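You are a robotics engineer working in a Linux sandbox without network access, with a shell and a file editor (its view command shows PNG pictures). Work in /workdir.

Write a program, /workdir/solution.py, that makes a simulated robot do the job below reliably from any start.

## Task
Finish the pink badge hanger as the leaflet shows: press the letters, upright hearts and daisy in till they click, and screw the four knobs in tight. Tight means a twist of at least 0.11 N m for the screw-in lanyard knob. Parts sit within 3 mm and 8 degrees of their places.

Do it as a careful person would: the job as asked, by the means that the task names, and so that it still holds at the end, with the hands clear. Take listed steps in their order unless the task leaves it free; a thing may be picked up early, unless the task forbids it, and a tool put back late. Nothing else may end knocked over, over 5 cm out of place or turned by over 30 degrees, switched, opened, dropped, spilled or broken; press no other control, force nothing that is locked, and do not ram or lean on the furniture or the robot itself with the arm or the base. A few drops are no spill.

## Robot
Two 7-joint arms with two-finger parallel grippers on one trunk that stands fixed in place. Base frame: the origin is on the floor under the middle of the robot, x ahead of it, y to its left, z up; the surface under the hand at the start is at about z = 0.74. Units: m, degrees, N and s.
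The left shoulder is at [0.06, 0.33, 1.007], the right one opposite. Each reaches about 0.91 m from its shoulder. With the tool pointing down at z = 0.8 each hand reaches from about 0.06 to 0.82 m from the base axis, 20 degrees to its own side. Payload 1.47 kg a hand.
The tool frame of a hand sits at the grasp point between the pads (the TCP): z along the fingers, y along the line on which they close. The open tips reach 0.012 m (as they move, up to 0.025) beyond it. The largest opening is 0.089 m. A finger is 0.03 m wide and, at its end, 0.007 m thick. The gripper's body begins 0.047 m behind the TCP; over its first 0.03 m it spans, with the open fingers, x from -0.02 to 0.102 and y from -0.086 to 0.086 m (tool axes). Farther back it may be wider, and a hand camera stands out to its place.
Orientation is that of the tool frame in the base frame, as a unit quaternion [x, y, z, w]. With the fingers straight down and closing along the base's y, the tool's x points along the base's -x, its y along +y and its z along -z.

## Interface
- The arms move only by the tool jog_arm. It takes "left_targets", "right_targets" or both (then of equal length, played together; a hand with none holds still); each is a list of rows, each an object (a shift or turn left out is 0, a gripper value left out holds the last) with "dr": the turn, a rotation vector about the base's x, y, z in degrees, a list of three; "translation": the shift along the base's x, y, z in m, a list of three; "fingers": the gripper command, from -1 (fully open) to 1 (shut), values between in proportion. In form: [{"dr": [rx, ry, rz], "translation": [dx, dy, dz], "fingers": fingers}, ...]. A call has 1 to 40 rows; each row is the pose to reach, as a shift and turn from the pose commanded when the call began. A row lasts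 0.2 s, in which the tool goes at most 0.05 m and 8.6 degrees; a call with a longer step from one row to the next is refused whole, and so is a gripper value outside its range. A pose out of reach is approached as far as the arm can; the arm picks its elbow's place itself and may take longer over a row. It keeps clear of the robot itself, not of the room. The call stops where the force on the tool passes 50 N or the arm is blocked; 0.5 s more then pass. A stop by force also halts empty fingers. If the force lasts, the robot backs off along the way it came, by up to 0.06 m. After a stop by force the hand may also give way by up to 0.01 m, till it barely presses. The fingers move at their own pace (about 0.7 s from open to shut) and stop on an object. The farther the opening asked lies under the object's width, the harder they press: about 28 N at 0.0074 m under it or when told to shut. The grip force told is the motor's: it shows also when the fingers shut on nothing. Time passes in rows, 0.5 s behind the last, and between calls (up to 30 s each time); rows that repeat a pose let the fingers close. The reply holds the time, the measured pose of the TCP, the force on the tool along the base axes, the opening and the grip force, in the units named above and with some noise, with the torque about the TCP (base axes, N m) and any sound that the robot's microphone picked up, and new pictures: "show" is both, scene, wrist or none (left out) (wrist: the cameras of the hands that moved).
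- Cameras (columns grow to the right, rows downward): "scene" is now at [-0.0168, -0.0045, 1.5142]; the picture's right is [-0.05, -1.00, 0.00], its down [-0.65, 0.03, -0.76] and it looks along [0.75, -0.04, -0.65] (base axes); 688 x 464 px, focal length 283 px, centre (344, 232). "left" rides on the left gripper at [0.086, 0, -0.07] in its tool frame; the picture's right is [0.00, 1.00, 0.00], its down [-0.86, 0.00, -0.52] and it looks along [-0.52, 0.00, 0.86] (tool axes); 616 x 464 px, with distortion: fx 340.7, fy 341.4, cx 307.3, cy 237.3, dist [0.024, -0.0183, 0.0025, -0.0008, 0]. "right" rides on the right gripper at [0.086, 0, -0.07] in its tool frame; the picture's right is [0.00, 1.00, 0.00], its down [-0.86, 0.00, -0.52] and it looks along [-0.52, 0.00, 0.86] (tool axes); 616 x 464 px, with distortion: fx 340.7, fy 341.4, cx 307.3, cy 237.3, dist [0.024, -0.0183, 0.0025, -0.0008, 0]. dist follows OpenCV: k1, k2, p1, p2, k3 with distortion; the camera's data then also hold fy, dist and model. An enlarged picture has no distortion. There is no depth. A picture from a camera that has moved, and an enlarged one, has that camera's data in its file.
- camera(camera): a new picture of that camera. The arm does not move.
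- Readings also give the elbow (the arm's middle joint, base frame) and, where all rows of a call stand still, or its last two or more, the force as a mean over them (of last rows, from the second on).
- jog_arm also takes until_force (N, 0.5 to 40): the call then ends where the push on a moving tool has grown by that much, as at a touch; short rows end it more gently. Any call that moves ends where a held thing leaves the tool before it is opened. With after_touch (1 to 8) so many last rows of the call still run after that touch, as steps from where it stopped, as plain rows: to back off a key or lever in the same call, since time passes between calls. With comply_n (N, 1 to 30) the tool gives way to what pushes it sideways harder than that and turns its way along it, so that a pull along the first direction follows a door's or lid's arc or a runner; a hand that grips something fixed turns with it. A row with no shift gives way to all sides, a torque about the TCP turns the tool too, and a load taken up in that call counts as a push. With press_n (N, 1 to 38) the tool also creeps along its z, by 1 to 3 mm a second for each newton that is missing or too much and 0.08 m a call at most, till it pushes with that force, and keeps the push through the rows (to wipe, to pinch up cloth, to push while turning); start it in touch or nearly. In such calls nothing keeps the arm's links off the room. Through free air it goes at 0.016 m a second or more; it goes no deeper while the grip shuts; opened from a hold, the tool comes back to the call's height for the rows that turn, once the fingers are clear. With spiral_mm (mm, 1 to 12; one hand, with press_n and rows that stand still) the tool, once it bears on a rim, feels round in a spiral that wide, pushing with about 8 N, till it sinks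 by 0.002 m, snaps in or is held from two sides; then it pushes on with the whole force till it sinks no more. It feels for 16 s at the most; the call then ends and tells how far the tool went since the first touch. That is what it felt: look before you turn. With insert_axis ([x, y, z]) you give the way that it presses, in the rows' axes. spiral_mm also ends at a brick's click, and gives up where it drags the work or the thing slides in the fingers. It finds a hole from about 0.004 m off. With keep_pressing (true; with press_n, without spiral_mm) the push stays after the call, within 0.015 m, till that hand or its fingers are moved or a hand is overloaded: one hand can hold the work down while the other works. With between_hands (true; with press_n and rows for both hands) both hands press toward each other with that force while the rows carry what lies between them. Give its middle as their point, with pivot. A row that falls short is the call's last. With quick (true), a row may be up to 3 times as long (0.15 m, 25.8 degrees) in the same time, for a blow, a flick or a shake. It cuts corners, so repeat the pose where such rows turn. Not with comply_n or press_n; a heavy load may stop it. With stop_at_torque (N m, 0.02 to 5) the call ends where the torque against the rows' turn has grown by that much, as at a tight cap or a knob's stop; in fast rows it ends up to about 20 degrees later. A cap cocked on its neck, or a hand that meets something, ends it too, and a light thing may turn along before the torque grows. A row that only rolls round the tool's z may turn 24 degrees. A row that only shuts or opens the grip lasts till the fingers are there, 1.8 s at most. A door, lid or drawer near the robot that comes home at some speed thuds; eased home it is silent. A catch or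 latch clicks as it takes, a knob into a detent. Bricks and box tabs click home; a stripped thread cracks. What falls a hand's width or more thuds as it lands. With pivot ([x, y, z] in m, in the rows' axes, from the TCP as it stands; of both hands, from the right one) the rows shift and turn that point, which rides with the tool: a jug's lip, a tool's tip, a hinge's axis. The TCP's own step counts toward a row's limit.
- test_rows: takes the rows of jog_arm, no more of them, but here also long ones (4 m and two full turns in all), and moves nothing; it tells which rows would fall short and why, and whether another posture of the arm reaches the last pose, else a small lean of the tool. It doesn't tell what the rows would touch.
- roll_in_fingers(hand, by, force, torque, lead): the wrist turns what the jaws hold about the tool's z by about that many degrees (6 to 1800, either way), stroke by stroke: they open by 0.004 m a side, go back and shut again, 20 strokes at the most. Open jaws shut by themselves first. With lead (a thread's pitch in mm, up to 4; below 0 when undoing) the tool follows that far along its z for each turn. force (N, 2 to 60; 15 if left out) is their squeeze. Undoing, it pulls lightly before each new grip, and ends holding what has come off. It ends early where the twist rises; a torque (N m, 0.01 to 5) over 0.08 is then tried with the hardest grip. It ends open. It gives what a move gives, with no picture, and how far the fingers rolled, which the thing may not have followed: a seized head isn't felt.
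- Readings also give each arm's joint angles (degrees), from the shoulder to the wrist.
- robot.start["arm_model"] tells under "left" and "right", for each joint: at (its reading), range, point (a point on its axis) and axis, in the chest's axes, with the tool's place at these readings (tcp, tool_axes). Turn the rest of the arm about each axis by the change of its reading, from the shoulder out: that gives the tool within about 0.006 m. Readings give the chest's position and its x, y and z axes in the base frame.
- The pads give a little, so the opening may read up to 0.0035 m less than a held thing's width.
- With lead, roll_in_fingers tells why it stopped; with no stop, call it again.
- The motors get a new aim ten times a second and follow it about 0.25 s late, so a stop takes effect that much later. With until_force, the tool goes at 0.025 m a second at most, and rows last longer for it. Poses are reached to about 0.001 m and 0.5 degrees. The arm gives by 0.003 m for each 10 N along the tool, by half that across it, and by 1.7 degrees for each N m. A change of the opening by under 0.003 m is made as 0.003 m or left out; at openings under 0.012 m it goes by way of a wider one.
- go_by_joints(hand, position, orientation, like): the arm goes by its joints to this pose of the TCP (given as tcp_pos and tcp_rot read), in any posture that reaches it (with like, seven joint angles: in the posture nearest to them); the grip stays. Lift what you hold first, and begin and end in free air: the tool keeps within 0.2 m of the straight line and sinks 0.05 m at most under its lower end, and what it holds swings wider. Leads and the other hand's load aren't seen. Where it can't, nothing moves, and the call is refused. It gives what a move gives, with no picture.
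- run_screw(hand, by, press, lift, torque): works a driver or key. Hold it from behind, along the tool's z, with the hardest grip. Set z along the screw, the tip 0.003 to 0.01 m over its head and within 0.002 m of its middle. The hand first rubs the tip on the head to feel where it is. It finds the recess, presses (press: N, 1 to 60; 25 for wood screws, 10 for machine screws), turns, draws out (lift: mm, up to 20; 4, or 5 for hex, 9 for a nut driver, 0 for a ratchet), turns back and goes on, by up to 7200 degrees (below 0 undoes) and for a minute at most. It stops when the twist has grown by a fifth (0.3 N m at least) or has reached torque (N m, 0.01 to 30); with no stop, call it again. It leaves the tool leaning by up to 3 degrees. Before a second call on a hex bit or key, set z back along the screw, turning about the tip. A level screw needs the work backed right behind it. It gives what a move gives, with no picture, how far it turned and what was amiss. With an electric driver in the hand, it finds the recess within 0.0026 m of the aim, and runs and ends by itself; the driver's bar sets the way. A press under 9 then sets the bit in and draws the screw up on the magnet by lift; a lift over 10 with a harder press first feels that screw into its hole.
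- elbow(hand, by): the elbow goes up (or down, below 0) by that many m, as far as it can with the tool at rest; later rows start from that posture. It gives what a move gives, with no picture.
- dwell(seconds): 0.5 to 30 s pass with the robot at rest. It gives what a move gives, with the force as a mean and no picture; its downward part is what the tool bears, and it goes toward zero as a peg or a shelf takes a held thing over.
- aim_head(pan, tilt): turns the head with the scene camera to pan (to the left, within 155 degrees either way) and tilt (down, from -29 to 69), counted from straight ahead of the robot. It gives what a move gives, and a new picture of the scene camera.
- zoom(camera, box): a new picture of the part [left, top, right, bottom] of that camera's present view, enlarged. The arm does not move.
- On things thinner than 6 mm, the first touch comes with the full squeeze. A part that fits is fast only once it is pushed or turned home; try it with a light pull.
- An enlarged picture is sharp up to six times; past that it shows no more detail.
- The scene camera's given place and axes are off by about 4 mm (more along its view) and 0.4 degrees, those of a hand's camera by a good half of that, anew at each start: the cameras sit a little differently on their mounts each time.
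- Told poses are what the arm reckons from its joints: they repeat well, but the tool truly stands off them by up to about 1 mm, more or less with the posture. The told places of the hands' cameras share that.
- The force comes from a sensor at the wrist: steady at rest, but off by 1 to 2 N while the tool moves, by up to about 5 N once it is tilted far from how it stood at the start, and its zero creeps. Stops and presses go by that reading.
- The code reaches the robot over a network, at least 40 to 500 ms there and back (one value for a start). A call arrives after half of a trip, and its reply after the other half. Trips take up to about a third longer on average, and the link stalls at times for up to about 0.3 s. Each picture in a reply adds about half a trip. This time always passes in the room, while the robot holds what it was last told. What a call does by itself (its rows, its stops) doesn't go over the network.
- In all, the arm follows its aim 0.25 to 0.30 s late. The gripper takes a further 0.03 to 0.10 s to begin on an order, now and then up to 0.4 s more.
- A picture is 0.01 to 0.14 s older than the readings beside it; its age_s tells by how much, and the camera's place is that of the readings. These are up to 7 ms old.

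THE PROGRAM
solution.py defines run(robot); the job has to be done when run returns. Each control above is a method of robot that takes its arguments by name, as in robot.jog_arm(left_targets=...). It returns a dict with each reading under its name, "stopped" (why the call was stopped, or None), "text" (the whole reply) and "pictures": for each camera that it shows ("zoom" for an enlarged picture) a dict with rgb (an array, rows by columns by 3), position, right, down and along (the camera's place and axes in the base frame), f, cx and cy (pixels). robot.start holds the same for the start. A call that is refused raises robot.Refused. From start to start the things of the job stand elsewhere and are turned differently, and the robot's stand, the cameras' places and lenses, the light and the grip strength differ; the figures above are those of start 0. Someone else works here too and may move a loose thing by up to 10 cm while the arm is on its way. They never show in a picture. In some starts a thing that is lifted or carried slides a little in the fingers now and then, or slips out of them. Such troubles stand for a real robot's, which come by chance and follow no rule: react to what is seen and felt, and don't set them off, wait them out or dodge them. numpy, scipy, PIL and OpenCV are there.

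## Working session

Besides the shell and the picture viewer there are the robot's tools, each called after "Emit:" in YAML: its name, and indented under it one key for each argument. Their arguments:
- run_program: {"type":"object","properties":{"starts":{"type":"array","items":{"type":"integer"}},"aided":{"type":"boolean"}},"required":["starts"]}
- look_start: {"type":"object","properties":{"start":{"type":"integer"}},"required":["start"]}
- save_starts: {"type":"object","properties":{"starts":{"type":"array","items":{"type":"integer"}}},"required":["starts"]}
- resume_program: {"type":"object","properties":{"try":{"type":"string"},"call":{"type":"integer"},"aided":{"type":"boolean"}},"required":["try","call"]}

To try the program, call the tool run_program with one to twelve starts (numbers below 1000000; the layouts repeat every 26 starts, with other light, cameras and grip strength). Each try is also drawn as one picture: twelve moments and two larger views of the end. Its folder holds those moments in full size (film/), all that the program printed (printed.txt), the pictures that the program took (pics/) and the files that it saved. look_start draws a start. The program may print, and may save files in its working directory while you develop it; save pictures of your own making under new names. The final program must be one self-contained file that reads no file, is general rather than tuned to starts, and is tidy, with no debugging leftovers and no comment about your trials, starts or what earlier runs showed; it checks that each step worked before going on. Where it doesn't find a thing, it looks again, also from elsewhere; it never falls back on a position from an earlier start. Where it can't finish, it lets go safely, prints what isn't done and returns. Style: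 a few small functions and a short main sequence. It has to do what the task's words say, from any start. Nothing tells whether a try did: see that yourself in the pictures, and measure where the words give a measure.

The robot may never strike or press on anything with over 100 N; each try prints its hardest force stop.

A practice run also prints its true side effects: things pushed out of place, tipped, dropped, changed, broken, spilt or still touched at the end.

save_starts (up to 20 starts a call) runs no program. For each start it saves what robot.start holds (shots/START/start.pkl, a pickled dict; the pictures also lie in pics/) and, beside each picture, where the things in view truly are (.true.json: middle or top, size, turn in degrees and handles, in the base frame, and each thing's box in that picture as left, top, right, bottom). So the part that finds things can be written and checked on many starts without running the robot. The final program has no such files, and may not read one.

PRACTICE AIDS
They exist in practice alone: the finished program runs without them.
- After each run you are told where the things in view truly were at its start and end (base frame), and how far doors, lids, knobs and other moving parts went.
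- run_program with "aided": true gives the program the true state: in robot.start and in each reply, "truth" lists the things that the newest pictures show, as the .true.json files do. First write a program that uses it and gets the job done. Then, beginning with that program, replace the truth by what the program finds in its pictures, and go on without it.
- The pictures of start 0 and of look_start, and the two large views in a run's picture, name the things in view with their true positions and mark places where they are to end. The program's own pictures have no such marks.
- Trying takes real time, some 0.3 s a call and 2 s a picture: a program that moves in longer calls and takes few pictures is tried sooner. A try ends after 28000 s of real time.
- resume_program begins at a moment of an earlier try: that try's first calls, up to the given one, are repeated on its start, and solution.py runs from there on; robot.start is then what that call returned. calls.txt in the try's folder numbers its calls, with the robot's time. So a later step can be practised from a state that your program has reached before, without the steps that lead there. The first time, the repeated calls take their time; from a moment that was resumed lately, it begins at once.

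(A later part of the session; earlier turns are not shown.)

```bash
cd /workdir; cat src/1_head.py src/3_shapes.py; cut -c1-200 src/2_outlines.py | head -20
```

```text
"""Finishes the badge hanger: presses in the letters, hearts and daisy, then screws in the four knobs.

Each part is found with the cameras by fitting its shape to the picture's edges. A grip is planned that lets it go
straight into its holes; where there is none, it is set down in a better pose and taken anew.
Poses are 4 x 4 matrices, lengths are in metres and angles in radians unless said otherwise.
"""
from collections import namedtuple
from contextlib import suppress
from functools import lru_cache, partial
from itertools import islice
from types import SimpleNamespace

import sys; sys.path.insert(0, '/workdir/dev')  # dev
from devlog import trace, note, keep, dump  # dev
import cv2
import numpy as np
from numpy.linalg import inv, norm
from scipy import ndimage, sparse
from scipy.optimize import least_squares
from scipy.spatial import ConvexHull, KDTree
from scipy.spatial.transform import Rotation

cv2.setNumThreads(1)
MM = 0.001
DEG = np.pi / 180
UP = np.array([0.0, 0.0, 1.0])
NOTHING = np.zeros((0, 3))
RANDOM = np.random.default_rng(0)

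# The kit, in mm. The board's frame lies in the middle of the plaque's face: x to the letters' tops, y left, z up.
LETTERS = ("B", "A", "D", "G", "E", "S")
THICKNESS, PEG_LENGTH, THREAD_START, THREAD_PITCH = 13.6 * MM, 8.7 * MM, 6 * MM, 1 * MM
TIGHT = 0.17  # N m: safely over the 0.11 that is asked for
MOST_TRIES = 16
PEG_PROFILE = [(0, -8.7), (1.9, -8.7), (3, -7.2), (3, 0)]
STUD_PROFILE = [(0, -8.5), (2, -8.5), (2.8, -7.5), (2.8, 0)]
KNOB_PROFILE = [(0, 0), (9, 0), (9, 3.3), (5.9, 8.5), (5.5, 24.5), (12.5, 29.3), (12.5, 40.5), (9, 44), (0, 44)]
PEG_OFFSET = {"B": (12, 0), "A": (0, 11.2), "D": (12, 0), "G": (20, 0), "E": (12, 0), "S": (20, 0)}
PLACES = [("B", 28.5, 140.4), ("A", 20.5, 76.45), ("D", 28.5, 39.45), ("G", 28.5, -25.5), ("E", 28.5, -64.5),
          ("S", 28.5, -127.5), ("heart", 28.5, 172), ("heart", 28.5, -172), ("daisy", -35.5, 0),
          ("knob", -35.5, 140), ("knob", -35.5, 65), ("knob", -35.5, -65), ("knob", -35.5, -140)]
# The work board's blocks as (x from, x to, y from, y to, top), each mirrored to the other side.
BLOCKS = [(-115, 205, 0, 400, -19), (78, 90, 0, 156, -11), (-90, -78, 0, 156, -11), (-20, 20, 226, 238, -11),
          (-65, 165, 255, 395, -7.7), (130, 161, 0, 130, -7.5),
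          (-77, 77, 0, 190, 0), (-62, 62, 0, 197, 0), (-49, 49, 0, 209, 0), (-38, 38, 0, 218, 0), (-24, 24, 0, 225, 0)]
TABLE, WALL, LEFT_END, DECK = -28, -610, 605, 58  # no part stands as high as the deck
LEAFLET = (239, -197, 227, 263, 0.567)  # its foot's x, y from, y to, its height and how it leans back
PLAQUE_HEIGHT = 0.74 - TABLE * MM


class Trouble(Exception):
    """A step didn't work out."""


class NoGrip(Trouble):
    """The fingers can't get at a part."""


class Lost(Trouble):
    """A part isn't where it was thought to be."""


# ---------------------------------------------------------------- poses and shapes

def unit(v):
    return v / np.maximum(norm(v, axis=-1, keepdims=True), 1e-12)


def pose(R=np.eye(3), p=np.zeros(3)):
    T = np.zeros(np.broadcast_shapes(np.shape(R)[:-2], np.shape(p)[:-1]) + (4, 4))
    T[..., :3, :3], T[..., :3, 3], T[..., 3, 3] = R, p, 1
    return T


def apply(T, points):
    return points @ np.swapaxes(T[..., :3, :3], -1, -2) + T[..., None, :3, 3]


def shifted(T, by):
    return pose(T[..., :3, :3], T[..., :3, 3] + by)


def turn(axis, angle):
    """Rotations about axis 0, 1 or 2, for an angle or an array of them."""
    i, j = (axis + 1) % 3, (axis + 2) % 3
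    R = np.zeros(np.shape(angle) + (3, 3))
    R[..., axis, axis] = 1
    R[..., i, i] = R[..., j, j] = np.cos(angle)
    R[..., j, i] = np.sin(angle)
    R[..., i, j] = -R[..., j, i]
    return R


def facing(direction):
    """A rotation whose z runs along the direction."""
    x, y, z = np.moveaxis(unit(direction), -1, 0)
    return turn(2, np.arctan2(y, x)) @ turn(1, np.arccos(z))


def rotvec(R):
    return Rotation.from_matrix(R[..., :3, :3]).as_rotvec()


def grid(*axes):
    """All combinations of the axes' values, one to a row."""
    return np.stack(np.meshgrid(*axes, indexing="ij"), -1).reshape(-1, len(axes))


def face_rings(kind):
    if kind == "daisy":
        arc = np.linspace(-73, 73, 8)[:-1] * DEG
        petal = np.c_[10.7 + 5.3 * np.cos(arc), 5.3 * np.sin(arc)] * MM
        return [np.vstack([petal @ turn(2, k * 45 * DEG)[:2, :2].T for k in range(8)])]
    return [np.array([p.split(",") for p in ring.split()], float) * 0.1 * MM for ring in OUTLINES[kind].split("|")]


def prism_edges(ring, step=1.2 * MM):
    """Rows of (point, tangent, both faces' normals, length) along the edges of an extruded ring."""
    ring = np.c_[ring, np.zeros(len(ring))]
    side = np.roll(ring, -1, 0) - ring
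    tangent = unit(side)
    normal = np.cross(tangent, UP)
    arc = np.r_[0, np.cumsum(norm(side, axis=1))]
    at = np.arange(step / 2, arc[-1], step)
    i = np.searchsorted(arc, at) - 1
    rim, up = ring[i] + tangent[i] * (at - arc[i])[:, None], np.tile(UP, (len(i), 1))
    rows = [np.c_[rim + z * UP, tangent[i], sign * up, normal[i], np.full(len(i), step)]
            for z, sign in ((0, -1), (THICKNESS, 1))]
    for z in (np.arange(8) + 0.5) * THICKNESS / 8:
        rows.append(np.c_[ring + z * UP, 0 * ring + UP, np.roll(normal, 1, 0), normal, np.full(len(ring), THICKNESS / 8)])
    return np.vstack(rows)


def lathe_edges(profile, centre, count):
    """The same for a profile of (radius, height) that is turned about z."""
    corners = np.array([(r, 0, z) for r, z in profile]) * MM
    side = np.diff(corners, axis=0)
    normal = np.cross([0, 1, 0], unit(side))
    rows = [np.r_[corners[i], 0, 1, 0, normal[i - 1], normal[i], 2 * np.pi * corners[i, 0] / count]
            for i in range(1, len(side))]
    half = turn(2, np.pi / count)
    for start, along, n in zip(corners, side, normal):
        pieces = int(np.ceil(norm(along) / (1.5 * MM))) if along[2] else 0
        rows += [np.r_[start + along * (k + 0.5) / pieces, unit(along), n @ half, half @ n, norm(along) / pieces]
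                 for k in range(pieces)]
    rows = np.array(rows)
    spun = np.einsum("kij,nvj->knvi", turn(2, np.arange(count) * 2 * np.pi / count), rows[:, :12].reshape(-1, 4, 3))
    spun[:, :, 0] += centre
    return np.c_[spun.reshape(-1, 12), np.tile(rows[:, 12], count)]


def peg_centres(kind):
    offset = np.r_[PEG_OFFSET.get(kind, (0, 0)), 0] * MM
    return np.unique([offset, -offset], axis=0)


class Shape:
    """A part's edges and solid. The origin is where its pegs leave the body; z points away from them."""
    CELL = 0.5 * MM
    MARCH = np.r_[np.arange(1, 8, 1.0), np.arange(8, 50, 3.0)] * MM

    def __init__(self, kind):
        self.kind, self.pegs = kind, peg_centres(kind)
        self.family = "letter" if kind in LETTERS else kind
        self.symmetry = {"S": 2, "daisy": 8, "knob": 360}.get(kind, 1)
        self.twins = pose(turn(2, np.linspace(0, 2 * np.pi, min(self.symmetry, 24), endpoint=False)))
        self.rings = [] if kind == "knob" else face_rings(kind)
        body = np.vstack([prism_edges(ring) for ring in self.rings] or [lathe_edges(KNOB_PROFILE, 0, 36)])
        profile = STUD_PROFILE if kind == "knob" else PEG_PROFILE
        edges = np.vstack([body] + [lathe_edges(profile, peg, 16) for peg in self.pegs])
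        self.points, self.tangent, self.left, self.right = np.split(edges[:, :12], 4, axis=1)
        self.length, self.is_body = edges[:, 12], np.arange(len(edges)) < len(body)
        self.sharp = np.sum(self.left * self.right, 1) < np.cos(35 * DEG)
        self.centre = (body[:, :3].min(0) + body[:, :3].max(0)) / 2
        self.corner = self.points.min(0) - 2 * MM
        self.solid = self.voxels(profile)
        self.surface = self.points[np.unique(np.round(self.points / (2.5 * MM)), axis=0, return_index=True)[1]]

    def voxels(self, peg_profile):
        x, y, z = (np.arange(a, b + 2 * MM, self.CELL) for a, b in zip(self.corner, self.points.max(0)))

        def turned(profile, centre):
            radius, height = np.array(profile).T * MM
            return np.hypot(x[:, None, None] - centre[0], y[:, None] - centre[1]) < np.interp(z, height, radius, 0, 0)

        if self.rings:
            face = np.zeros((len(x), len(y)), np.uint8)
            cv2.fillPoly(face, [np.int32((r - self.corner[:2])[:, ::-1] / self.CELL * 16) for r in self.rings], 1, 8, 4)
            solid = (face[:, :, None] > 0) & (z >= 0) & (z <= THICKNESS)
        else:
            solid = turned(KNOB_PROFILE, (0, 0))
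        for peg in self.pegs:
            solid |= turned(peg_profile, peg)
        return ndimage.binary_erosion(solid)

    def holds(self, points):
        index = ((points - self.corner) / self.CELL + 0.5).astype(np.intp)
        return self.solid.ravel()[np.ravel_multi_index(np.moveaxis(index, -1, 0), self.solid.shape, mode="clip")]

    def seen_edges(self, eye):
        """The edge points that show from the eye, and for each whether it borders on the background."""
        ray = unit(eye - self.points)
        a, b = np.einsum("ij,ij->i", self.left, ray), np.einsum("ij,ij->i", self.right, ray)
        rim = a * b < 0
        i = np.flatnonzero(rim | (self.sharp & (np.minimum(a, b) > 0.12)))
        i = i[~self.holds(self.points[i, None] + ray[i, None] * self.MARCH[:, None]).any(1)]
        return i, rim[i] & ~self.holds(self.points[i, None] - ray[i, None] * self.MARCH[::2, None]).any(1)


shape_of = lru_cache(None)(Shape)
Part = namedtuple("Part", "shape pose")


def middle(part):
    return apply(part.pose, part.shape.centre[None])[0]


def outline(part):
    return apply(part.pose, part.shape.surface)


def twist(M):
    """How far a rotation turns about z."""
    return np.arctan2(M[1, 0] - M[0, 1], M[0, 0] + M[1, 1])


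def turn_between(shape, A, B):
    """The angle between two orientations of the shape, its symmetry left aside."""
    M, step = A[:3, :3].T @ B[:3, :3], 2 * np.pi / shape.symmetry
    return np.hypot(np.arccos(np.clip(M[2, 2], -1, 1)), (twist(M) + step / 2) % step - step / 2)


def aligned(part, like):
    """The same part, its pose turned by the shape's symmetry so as to be most like the other pose."""
    step = 2 * np.pi / part.shape.symmetry
    return Part(part.shape, part.pose @ pose(turn(2, step * np.round(twist(inv(part.pose) @ like) / step))))


def differs(part, other, shift, angle):
    return (part.shape is not other.shape or norm(middle(part) - middle(other)) > shift
            or turn_between(part.shape, part.pose, other.pose) > angle)

# Face outlines in tenths of a mm (x: upward on the plaque, y: left; origin between the pegs). "|" starts a hole.
OUTLINES = {
    "B": """
        243,69 228,83 208,88 195,85 184,79 178,72 173,61 169,58 -165,59 -171,61 -184,79 -195,86 -213,88
        -230,82 -240,71 -246,57 -247,33 -257,7 -258,-141 -256,-181 -247,-215 -233,-243 -209,-274 -180,-297
        -146,-313 -111,-321 -74,-320 -45,-314 -7,-296 20,-276 56,-293 78,-299 100,-302 123,-301 146,-296
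        168,-288 187,-278 215,-255 234,-232 248,-205 256,-174 258,-142 258,1 256,15 249,33 247,55 | -51,-59
        -48,-63 -47,-155 -52,-178 -62,-192 -77,-202 -95,-205 -113,-201 -122,-195 -130,-188 -139,-168
        -141,-61 | 139,-59 141,-142 139,-161 134,-171 123,-180 109,-185 95,-184 78,-173 73,-165 70,-155
        69,-61 74,-58""",
    "A": """
        -52,-66 -55,-70 -99,-89 -114,-76 -129,-69 -136,-69 -155,-78 -166,-90 -170,-100 -171,-115 -172,-206
        -168,-225 -159,-236 -147,-244 -133,-247 -119,-244 -104,-234 -93,-213 311,-52 326,-40 339,-19 342,-8
        342,0 342,8 339,19 326,40 311,52 -93,213 -104,234 -119,244 -133,247 -147,244 -159,236 -168,225
        -172,206 -171,115 -170,100 -166,90 -155,78 -136,69 -129,69 -114,76 -99,89 -55,70 -52,66 | 66,-24
        66,24 126,0""",
    "D": """
        226,-217 241,-188 250,-162 255,-134 257,-106 256,7 247,34 247,53 244,64 238,75 229,82 211,88 197,86
        182,77 171,59 163,58 -169,58 -180,75 -186,80 -199,87 -209,88 -221,86 -230,82 -243,68 -247,55 -248,33
```

```bash
cd /workdir; cat src/4_vision.py src/5_arm.py
```

```text
# ---------------------------------------------------------------- pictures

# Weights of log red, green and blue that are higher on a part than on what lies round it.
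TINT = {"letter": (-1.6, -0.6, 1.2), "heart": (1.0, -1.3, 0.3), "daisy": (0.6, 0.8, -1.1), "knob": (-0.3, 0.0, 1.6)}


class View:
    """A picture with its camera. The mount is the correction of the camera's told pose."""

    def __init__(self, picture, mount=np.eye(4)):
        self.rgb, self.cache = picture["rgb"], {}
        axes = Rotation.from_matrix(np.c_[picture["right"], picture["down"], picture["along"]]).as_matrix()
        self.told = pose(axes, np.asarray(picture["position"]))
        self.pose = self.told @ mount
        self.f = np.array([picture["f"], picture.get("fy", picture["f"])])
        self.c = np.array([picture["cx"], picture["cy"]]) - 0.5
        self.dist = np.array(picture.get("dist", np.zeros(5)), float)

    @property
    def eye(self):
        return self.pose[:3, 3]

    def project(self, points):
        local = (points - self.eye) @ self.pose[:3, :3]
        n = local[..., :2] / np.maximum(local[..., 2:], 1e-3)
        if self.dist.any():
            k1, k2, p1, p2 = self.dist[:4]
            r = np.minimum(np.sum(n * n, -1, keepdims=True), 2.0)
            n = n * (1 + k1 * r + k2 * r * r + 2 * (n @ [p2, p1])[..., None]) + r * [p2, p1]
        return n * self.f + self.c

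    def on_level(self, pixels, z):
        """Where the pixels' rays meet the level z."""
        n = cv2.undistortPoints(((pixels - self.c) / self.f).reshape(-1, 1, 2), np.eye(3), self.dist)[:, 0]
        ray = np.c_[n, np.ones(len(n))] @ self.pose[:3, :3].T
        return self.eye + ray * ((z - self.eye[2]) / np.minimum(ray[:, 2], -1e-3))[:, None]

    def scale(self, point):
        """Pixels to the metre at that point."""
        return self.f[0] / max((point - self.eye) @ self.pose[:3, 2], 0.02)

    def shows(self, points, border=2):
        uv = self.project(points)
        return np.all((uv > border) & (uv < np.array(self.rgb.shape[1::-1]) - 1 - border), -1)

    def sample(self, pixels, blur):
        """Colours at the pixels (an array of rows, columns, 2), blurred by about that many pixels."""
        level = int(np.clip(np.round(np.log2(max(blur, 0.1))), 0, 3))
        if level not in self.cache:
            image = cv2.GaussianBlur(self.rgb, (0, 0), 0.8) if level == 0 else self.rgb
            for _ in range(level):
                image = cv2.pyrDown(image)
            self.cache[level] = (cv2.GaussianBlur(image, (0, 0), 0.7) if level else image).astype(np.float32)
        return cv2.remap(self.cache[level], np.float32(pixels / 2 ** level), None, cv2.INTER_LINEAR,
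                         borderMode=cv2.BORDER_REPLICATE)


# ---------------------------------------------------------------- fitting shapes to pictures

Fit = namedtuple("Fit", "merit share part")
PITCH, SPAN, TURNS, CLOSE_UP = 1.5 * MM, 23, 48, 0.21


@lru_cache(None)
def templates(kind):
    """The shape's outline from all sides: the cameras' rotations in its frame, and its normals as sparse rows."""
    shape = shape_of(kind)
    sights = np.array([turn(2, azimuth) @ turn(1, polar) for polar in np.linspace(0, np.pi, 16)
                       for azimuth in np.linspace(0, 2 * np.pi / shape.symmetry,
                                                  1 + int(29 * np.sin(polar) / shape.symmetry), endpoint=False)])
    rows = np.zeros((len(sights), 2 * SPAN + 1, 2 * SPAN + 1, 2), np.float32)
    for row, R in zip(rows, sights):
        i, outer = shape.seen_edges(shape.centre - CLOSE_UP * R[:, 2])
        i = i[outer & shape.is_body[i]]
        local, tangent = (shape.points[i] - shape.centre) @ R, shape.tangent[i] @ R
        normal = tangent[:, 1::-1] * [1, -1]
        normal *= np.sign(np.sum(normal * ((shape.left[i] + shape.right[i]) @ R)[:, :2], 1, keepdims=True))
        cell = np.round(local[:, :2] * CLOSE_UP / (CLOSE_UP + local[:, 2:]) / PITCH).astype(int).clip(-SPAN, SPAN)
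        np.add.at(row, tuple(cell.T + SPAN), normal * shape.length[i, None] / MM)
    lengths = norm(rows, axis=-1).sum((1, 2))
    return sights, sparse.csr_matrix(rows.reshape(len(rows), -1)), lengths


def rough_parts(kinds, view, point, count, shifts=12):
    """The best few guesses at a part of these kinds, from matching outlines all round the point."""
    steps = np.arange(-SPAN - shifts - 1, SPAN + shifts + 2) * PITCH
    plane = np.c_[grid(steps, steps), np.zeros(len(steps) ** 2)].reshape(len(steps), len(steps), 3)
    frames = facing(point - view.eye) @ turn(2, np.arange(TURNS) * 2 * np.pi / TURNS)
    sets = [templates(kind) for kind in kinds]
    sights, lengths = np.vstack([s[0] for s in sets]), np.concatenate([s[2] for s in sets])
    matrix = sparse.vstack([s[1] for s in sets]).tocsr()
    owner = np.repeat(kinds, [len(s[0]) for s in sets])
    score, where = np.zeros((2, TURNS, len(sights)))
    for k, frame in enumerate(frames):
        colour = view.sample(view.project(point + plane @ frame.T), 0.8 * MM * view.scale(point))
        slope = -np.stack(np.gradient(np.log(colour + 10) @ np.float32(TINT[shape_of(kinds[0]).family])), -1)[1:-1, 1:-1]
        slope /= norm(slope, axis=-1, keepdims=True) + np.float32(0.07)
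        windows = np.lib.stride_tricks.sliding_window_view(slope, (2 * shifts + 1,) * 2, (0, 1))
        match = matrix @ windows.reshape(matrix.shape[1], -1)
        score[k], where[k] = match.max(1) - 0.3 * lengths, match.argmax(1)
    found = []
    for k, j in zip(*np.unravel_index(np.argsort(-score, axis=None)[:60 * count], score.shape)):
        shape, R = shape_of(str(owner[j])), frames[k] @ sights[j].T
        if all(other is not shape or turn_between(shape, T, R) > 22 * DEG for other, T in found):
            offset = (np.array(divmod(where[k, j], 2 * shifts + 1)) - shifts) * PITCH
            found.append(Part(shape, pose(R, point + frames[k][:, :2] @ offset - R @ shape.centre)))
            if len(found) == count:
                break
    return found


class Edges:
    """The edges of a shape that show in a view."""

    def __init__(self, shape, T, view):
        i, outer = shape.seen_edges(T[:3, :3].T @ (view.eye - T[:3, 3]))
        inside = view.shows(apply(T, shape.points[i]))
        self.shape, self.view, self.i = shape, view, i[inside]
        self.outer, self.body = outer[inside], shape.is_body[self.i]

    def measure(self, T, reach):
        """Looks across each edge for a step in colour. Sets how far off it is (m) and how clear (0 to 1)."""
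        shape, view, i, R = self.shape, self.view, self.i, T[:3, :3]
        self.points = apply(T, shape.points[i])
        across = np.cross(unit(self.points - view.eye), shape.tangent[i] @ R.T)
        self.length = shape.length[i] * norm(across, axis=1) / MM
        outward = np.sign(np.sum(across * ((shape.left[i] + shape.right[i]) @ R.T), 1, keepdims=True))
        self.across = unit(across) * outward
        scale = view.scale(T[:3, 3])
        step = max(reach / 6, 0.5 / scale)
        uv, out = view.project(self.points), view.project(self.points + self.across * step)
        normal, at = out - uv, np.arange(-8, 9)
        line = uv[:, None] + normal[:, None] * at[:, None]
        aside = 2 * normal[:, None, ::-1] * [1, -1]
        one, other = np.split(view.sample(np.vstack([line + aside, line - aside]), step * scale), 2)
        colour = (one + other) / 2
        level = colour.mean(1, keepdims=True) + 15
        slope = (colour[:, 2:] - colour[:, :-2]) / level
        size = norm(slope, axis=-1)
        wrong_way = (slope @ np.float32(TINT[shape.family]) > 0) & (self.outer & self.body)[:, None]
        clear = np.maximum(size - 0.5 * norm((one - other)[:, 1:-1] / level, axis=-1), 0)
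        clear = clear / (clear + 0.1) * np.where(wrong_way, 0.6, 1)
        peak = (size[:, 1:-1] >= size[:, 2:]) & (size[:, 1:-1] >= size[:, :-2])
        merit = peak * clear[:, 1:-1] * np.exp(-0.5 * (at[2:-2] / 4.5) ** 2)
        n, k = np.arange(len(i)), merit.argmax(1) + 1
        a, b, c = size[n, k - 1], size[n, k], size[n, k + 1]
        self.offset = (k - 7 + np.clip(0.5 * (a - c) / np.minimum(a - 2 * b + c, -1e-6), -1, 1)) * step
        self.clear = clear[n, k] * peak[n, k - 1]
        self.noise = 1.3 * step
        return self


def refine(shape, T, views, reaches, stiffness=(0.02, 0.5)):
    """Moves the pose till the shape's edges lie on those in the views, looking so many mm far in each round."""
    damping, moved = np.diag(np.repeat(1 / np.array(stiffness) ** 2, 3)), np.zeros(6)
    for reach in reaches:
        centre = apply(T, shape.centre[None])[0]
        edges = [e.measure(T, reach * MM) for e in (Edges(shape, T, view) for view in views) if len(e.i) > 8]
        if not edges:
            break
        J = np.vstack([np.c_[e.across, np.cross(e.points - centre, e.across)] for e in edges])
        offset = np.concatenate([e.offset for e in edges])
        noise = np.concatenate([np.full(len(e.i), e.noise) for e in edges])
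        trust = np.concatenate([e.clear ** 2 * e.length * np.where(e.outer, 1, 0.6) for e in edges]) / (3 * noise) ** 2
        step = np.zeros(6)
        for width in (4, 2, 1.2, 1):
            weight = trust / (1 + ((offset - J @ step) / (width * noise)) ** 2) ** 2
            step = np.linalg.solve((J.T * weight) @ J + damping, J.T @ (weight * offset) - damping @ moved)
        moved += step
        R = Rotation.from_rotvec(step[3:]).as_matrix() @ T[:3, :3]
        T = pose(R, centre + step[:3] - R @ shape.centre)
    return T


def evidence(shape, T, view, reach=0.6):
    """How well the view bears the pose out: a merit to compare poses by, and the share of the outline matched."""
    e = Edges(shape, T, view)
    if len(e.i) <= 8:
        return -1000.0, 0.0
    e.measure(T, reach * MM)
    hit = np.minimum(e.clear / 0.6, 1) * np.exp(-0.5 * (e.offset / (1.5 * e.noise)) ** 2)
    rim = e.outer & e.body
    merit = np.sum(e.length * (hit - np.where(rim, 0.45, 0.25)) * np.where(e.body, 1, 2))
    return merit, np.sum((e.length * hit)[rim]) / max(np.sum(e.length[rim]), 25)


def fit(part, views, reaches=(3, 2, 1.3, 0.8, 0.6), stiffness=(0.02, 0.5)):
    """The part fitted to the views. Each is judged with a little play, as they never agree exactly."""
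    shape, T = part.shape, refine(part.shape, part.pose, views, reaches, stiffness)
    marks = [evidence(shape, refine(shape, T, [view], (1, 0.6), (MM / 4, DEG / 4)) if views[1:] else T, view) for view in views]
    return Fit(*np.mean(marks, 0), Part(shape, T))


def recognise(guesses, views):
    """The fits that explain the views best, from these rough guesses and their look-alikes, the best first."""
    parts = [Part(shape, refine(shape, T, views, (4, 3, 2, 1.3))) for shape, T in guesses]
    parts.sort(key=lambda part: -sum(evidence(*part, view, 1.3)[0] for view in views))
    return sorted((fit(part, views) for part in parts[:4] + look_alikes(parts[0], views[0])), key=lambda f: -f.merit)


def look_alikes(part, view):
    """Poses with nearly the same outline: tilted the other way, turned over or turned half round."""
    shape, R, centre = part.shape, part.pose[:3, :3], middle(part)
    turns = [np.eye(3), turn(0, np.pi)] + ([turn(1, np.pi), turn(2, np.pi)] if shape.rings else [])
    sight = unit(centre - view.eye)
    mirrored = (np.eye(3) - 2 * np.outer(sight, sight)) @ R @ np.diag([1, 1, -1])
    return [Part(shape, pose(S @ M, centre - S @ M @ shape.centre)) for S in (R, mirrored) for M in turns][1:]


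def see_again(view, part, plausible=lambda part: True):
    """The part's fit in a new view: where it was, unless it fits clearly better a little way off."""
    near = fit(part, [view], (3, 2, 1.3, 0.8, 0.6, 0.6), (1.5 * MM, 4 * DEG))
    if near.share < 0.7:
        guesses = [Part(part.shape, refine(*part, [view], (7, 5)))] + rough_parts([part.shape.kind], view, middle(part), 10)
        near = next((f for f in recognise(guesses, [view]) if f.merit > near.merit + 10 and plausible(f.part)), near)
    return near._replace(part=aligned(near.part, part.pose))


# ---------------------------------------------------------------- the arms and the room

SIDE = {"left": 1.0, "right": -1.0}
LIMITS = np.array([[-175, -116, -175, -3, -175, -95, -175], [175, 118, 175, 181, 175, 178, 175]]) * DEG
UPPER_ARM, FOREARM, HAND = np.array([[52.5, 0, 293], [-77.5, 0, 342.5], [-76, 0, 246.8]]) * MM
CAMERA, CAMERA_AXIS = np.array([0.086, 0, -0.07]), unit(np.array([-0.52, 0, 0.86]))
FULL_OPENING, PAD_WIDTH, PAD_LENGTH, GAP = 88.8 * MM, 30 * MM, 39 * MM, 3 * MM


def shoulder(hand):
    return np.array([0.06, 0.33 * SIDE[hand], 1.007])


def forward(hand, q):
    """The tool's pose, the elbow and the wrist for joint angles."""
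    q = np.moveaxis(q * [-SIDE[hand], 1, -SIDE[hand], 1, -SIDE[hand], 1, -SIDE[hand]], -1, 0)
    upper = turn(2, q[0]) @ turn(1, q[1]) @ turn(2, q[2])
    fore = upper @ turn(1, q[3])
    last = fore @ turn(2, q[4]) @ turn(1, q[5])
    elbow = shoulder(hand) + upper @ UPPER_ARM
    wrist = elbow + fore @ FOREARM
    return pose(last @ turn(2, q[6] + np.pi), wrist + last @ HAND), elbow, wrist


def postures(hand, T, room, step=8, rise=0.1):
    """Joint angles for tool poses, by steps of the last joint, and how awkward each is (infinite if it won't do).

    The tool must still be able to rise by that much.
    """
    s, q7 = -SIDE[hand], np.tile(np.arange(-164, 165, step), 2) * DEG
    last = T[..., None, :3, :3] @ turn(2, -s * q7 - np.pi)
    wrist = T[..., None, :3, 3] - last @ HAND
    reach, a, b = wrist - shoulder(hand), norm(UPPER_ARM), norm(FOREARM)
    q4 = np.arccos(np.clip((np.sum(reach ** 2, -1) - a * a - b * b) / (2 * a * b), -1, 1))
    q4 += np.arctan2(*UPPER_ARM[::2]) - np.arctan2(*FOREARM[::2])
    x4, _, z4 = np.moveaxis(FOREARM + UPPER_ARM @ turn(1, q4), -1, 0)
    x6, y6, z6 = np.moveaxis(np.einsum("...ji,...j->...i", last, reach), -1, 0)
    cosine = z4 / np.hypot(x6, z6)
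    q6 = np.repeat([1, -1], len(q7) // 2) * np.arccos(np.clip(cosine, -1, 1)) - np.arctan2(x6, z6)
    q5 = np.arctan2(0, x4) - np.arctan2(y6, x6 * np.cos(q6) + z6 * np.sin(q6))
    upper = last @ turn(1, -q6) @ turn(2, -q5) @ turn(1, -q4)
    lean = np.where(upper[..., 0, 2] - upper[..., 2, 0] < 0, -1, 1)
    q1 = np.arctan2(lean * upper[..., 1, 2], lean * upper[..., 0, 2])
    q3 = np.arctan2(lean * upper[..., 2, 1], -lean * upper[..., 2, 0])
    q2 = lean * np.arccos(np.clip(upper[..., 2, 2], -1, 1))
    q = (np.stack([s * q1, q2, s * q3, q4, s * q5, q6, q7 + 0 * q1], -1) + np.pi) % (2 * np.pi) - np.pi
    elbow = shoulder(hand) + upper @ UPPER_ARM
    spare = np.minimum(q - LIMITS[0], LIMITS[1] - q).min(-1)
    stretch = np.max([norm(reach + by, axis=-1) for by in (0, rise * UP)], 0)
    cost = 3 * (1.3 - elbow[..., 2]) + 0.3 * q[..., 4] ** 2 + 3 * np.maximum(0.45 - spare, 0)
    cost += 2 * np.clip(0.35 - q[..., 5], 0, 0.7) + 40 * np.maximum(stretch - 0.61, 0)
    good = (abs(cosine) < 1) & (spare > 9 * DEG) & (stretch < 0.643) & (room.leeway(hand, elbow, wrist) > 0)
    return q, np.where(good, cost, np.inf)


def finger_tip(width):
    """How far the fingers reach beyond the TCP at an opening."""
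    return np.sqrt((56.4 * MM) ** 2 - ((width - 17 * MM) / 2) ** 2) - 31 * MM


def gripper_model():
    """Points on the gripper as rows of (x, y, z, y's share of the opening, z's share of the tip, room to keep)."""
    pad = np.vstack([grid(np.linspace(-15, 15, 5), [0, 10], [0]), grid([-15, 15], [0, 10], [-7, -15, -26, -39])])
    finger = np.vstack([grid([-8, 8], [16], [-9, -22]), grid([-13, 13], [20], [-36, -48])])
    linkage = grid([-15, 15], [52], [-38, -60])
    body = np.vstack([grid([-25, 25], [0, 18, 36, 50], [-47]), grid([-38, 38], [0, 25, 50], [-75, -150]),
                      grid([-58], [0, 25], [-82, -120]), [(55, 13, -62), (75, 13, -62), (100, 13, -65), (111, 13, -78),
                                                          (111, 13, -98)], grid([-45, 45], [45], [-200, -290])])
    half = np.vstack([np.c_[points * MM, np.tile(rest, (len(points), 1))] for points, rest in (
        (pad, (0.5, 1, 1.2 * MM)), (finger, (0.5, 1, 2 * MM)), (linkage, (0.44, 0, 4 * MM)), (body, (0, 0, 7 * MM)))])
    return np.vstack([half, half * [1, -1, 1, -1, 1, 1]])


GRIPPER = gripper_model()


def gripper_points(T, width):
    """The gripper at these poses, as it holds that width or opens by the gap, lowered by the room to keep."""
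    width = np.asarray(width)[..., None]
    points = np.stack(np.broadcast_arrays(GRIPPER[:, 0], GRIPPER[:, 1] + GRIPPER[:, 3] * width,
                                          GRIPPER[:, 2] + GRIPPER[:, 4] * finger_tip(width)), -1)
    return apply(T, points) - GRIPPER[:, 5:] * UP


class Room:
    """The heights of the table, the board and the parts, all grown sideways by a margin."""
    CORNER, SIZE, MARGIN = np.array([0.0, -1.0]), (1100, 1900), np.array([-1.5, 1.5])

    def __init__(self, board, parts):
        self.board, self.wall, self.deck = board, board[1, 3] + WALL * MM, board[2, 3] + DECK * MM
        self.map = np.full(self.SIZE, board[2, 3] + TABLE * MM, np.float32)
        foot, right, left, height, lean = LEAFLET
        blocks = [(x0, x1, *sorted((y0 * s, y1 * s)), top) for x0, x1, y0, y1, top in BLOCKS for s in (1, -1)]
        blocks += [(foot - 7 + h * lean - min(h / 4, 20), 600, right - 10, left + 10, TABLE + h + 5) for h in range(0, height, 5)]
        blocks += [(-600, 600, LEFT_END + 20, 1200, 140), (-600, 600, -1200, WALL + 40, 2000)]
        for x0, x1, y0, y1, top in blocks:
            corners = grid([x0, x1] + self.MARGIN, [y0, y1] + self.MARGIN, [0])[[0, 1, 3, 2]] * MM
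            cv2.fillConvexPoly(self.map, self.cells(apply(board, corners))[:, ::-1].copy(), board[2, 3] + top * MM)
        for part in parts:
            points = apply(part.pose, part.shape.surface)
            for (row, column), z in zip(self.cells(points).tolist(), points[:, 2]):
                patch = self.map[max(row - 3, 0):row + 4, max(column - 3, 0):column + 4]
                np.maximum(patch, z, out=patch)

    def cells(self, points):
        return ((points[..., :2] - self.CORNER) / MM + 0.5).astype(np.int32)

    def above(self, points):
        """How high the points are over what lies under them."""
        return points[..., 2] - self.map.ravel()[np.ravel_multi_index(np.moveaxis(self.cells(points), -1, 0), self.SIZE, "clip")]

    def clearance(self, T, width):
        """The height to spare under the gripper at these poses."""
        return self.above(gripper_points(T, width)).min(-1)

    def leeway(self, hand, elbow, wrist):
        """By how much elbow and wrist keep off the wall, the table, the trunk and the other arm's side."""
        return np.min([elbow[..., 1] - self.wall - 0.155, elbow[..., 1] * SIDE[hand] - 0.12, elbow[..., 2] - 1.0,
                       wrist[..., 1] - self.wall - 0.12, wrist[..., 1] * SIDE[hand] + 0.19, wrist[..., 0] - 0.2,
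                       self.above(wrist) - 0.1], 0)
```

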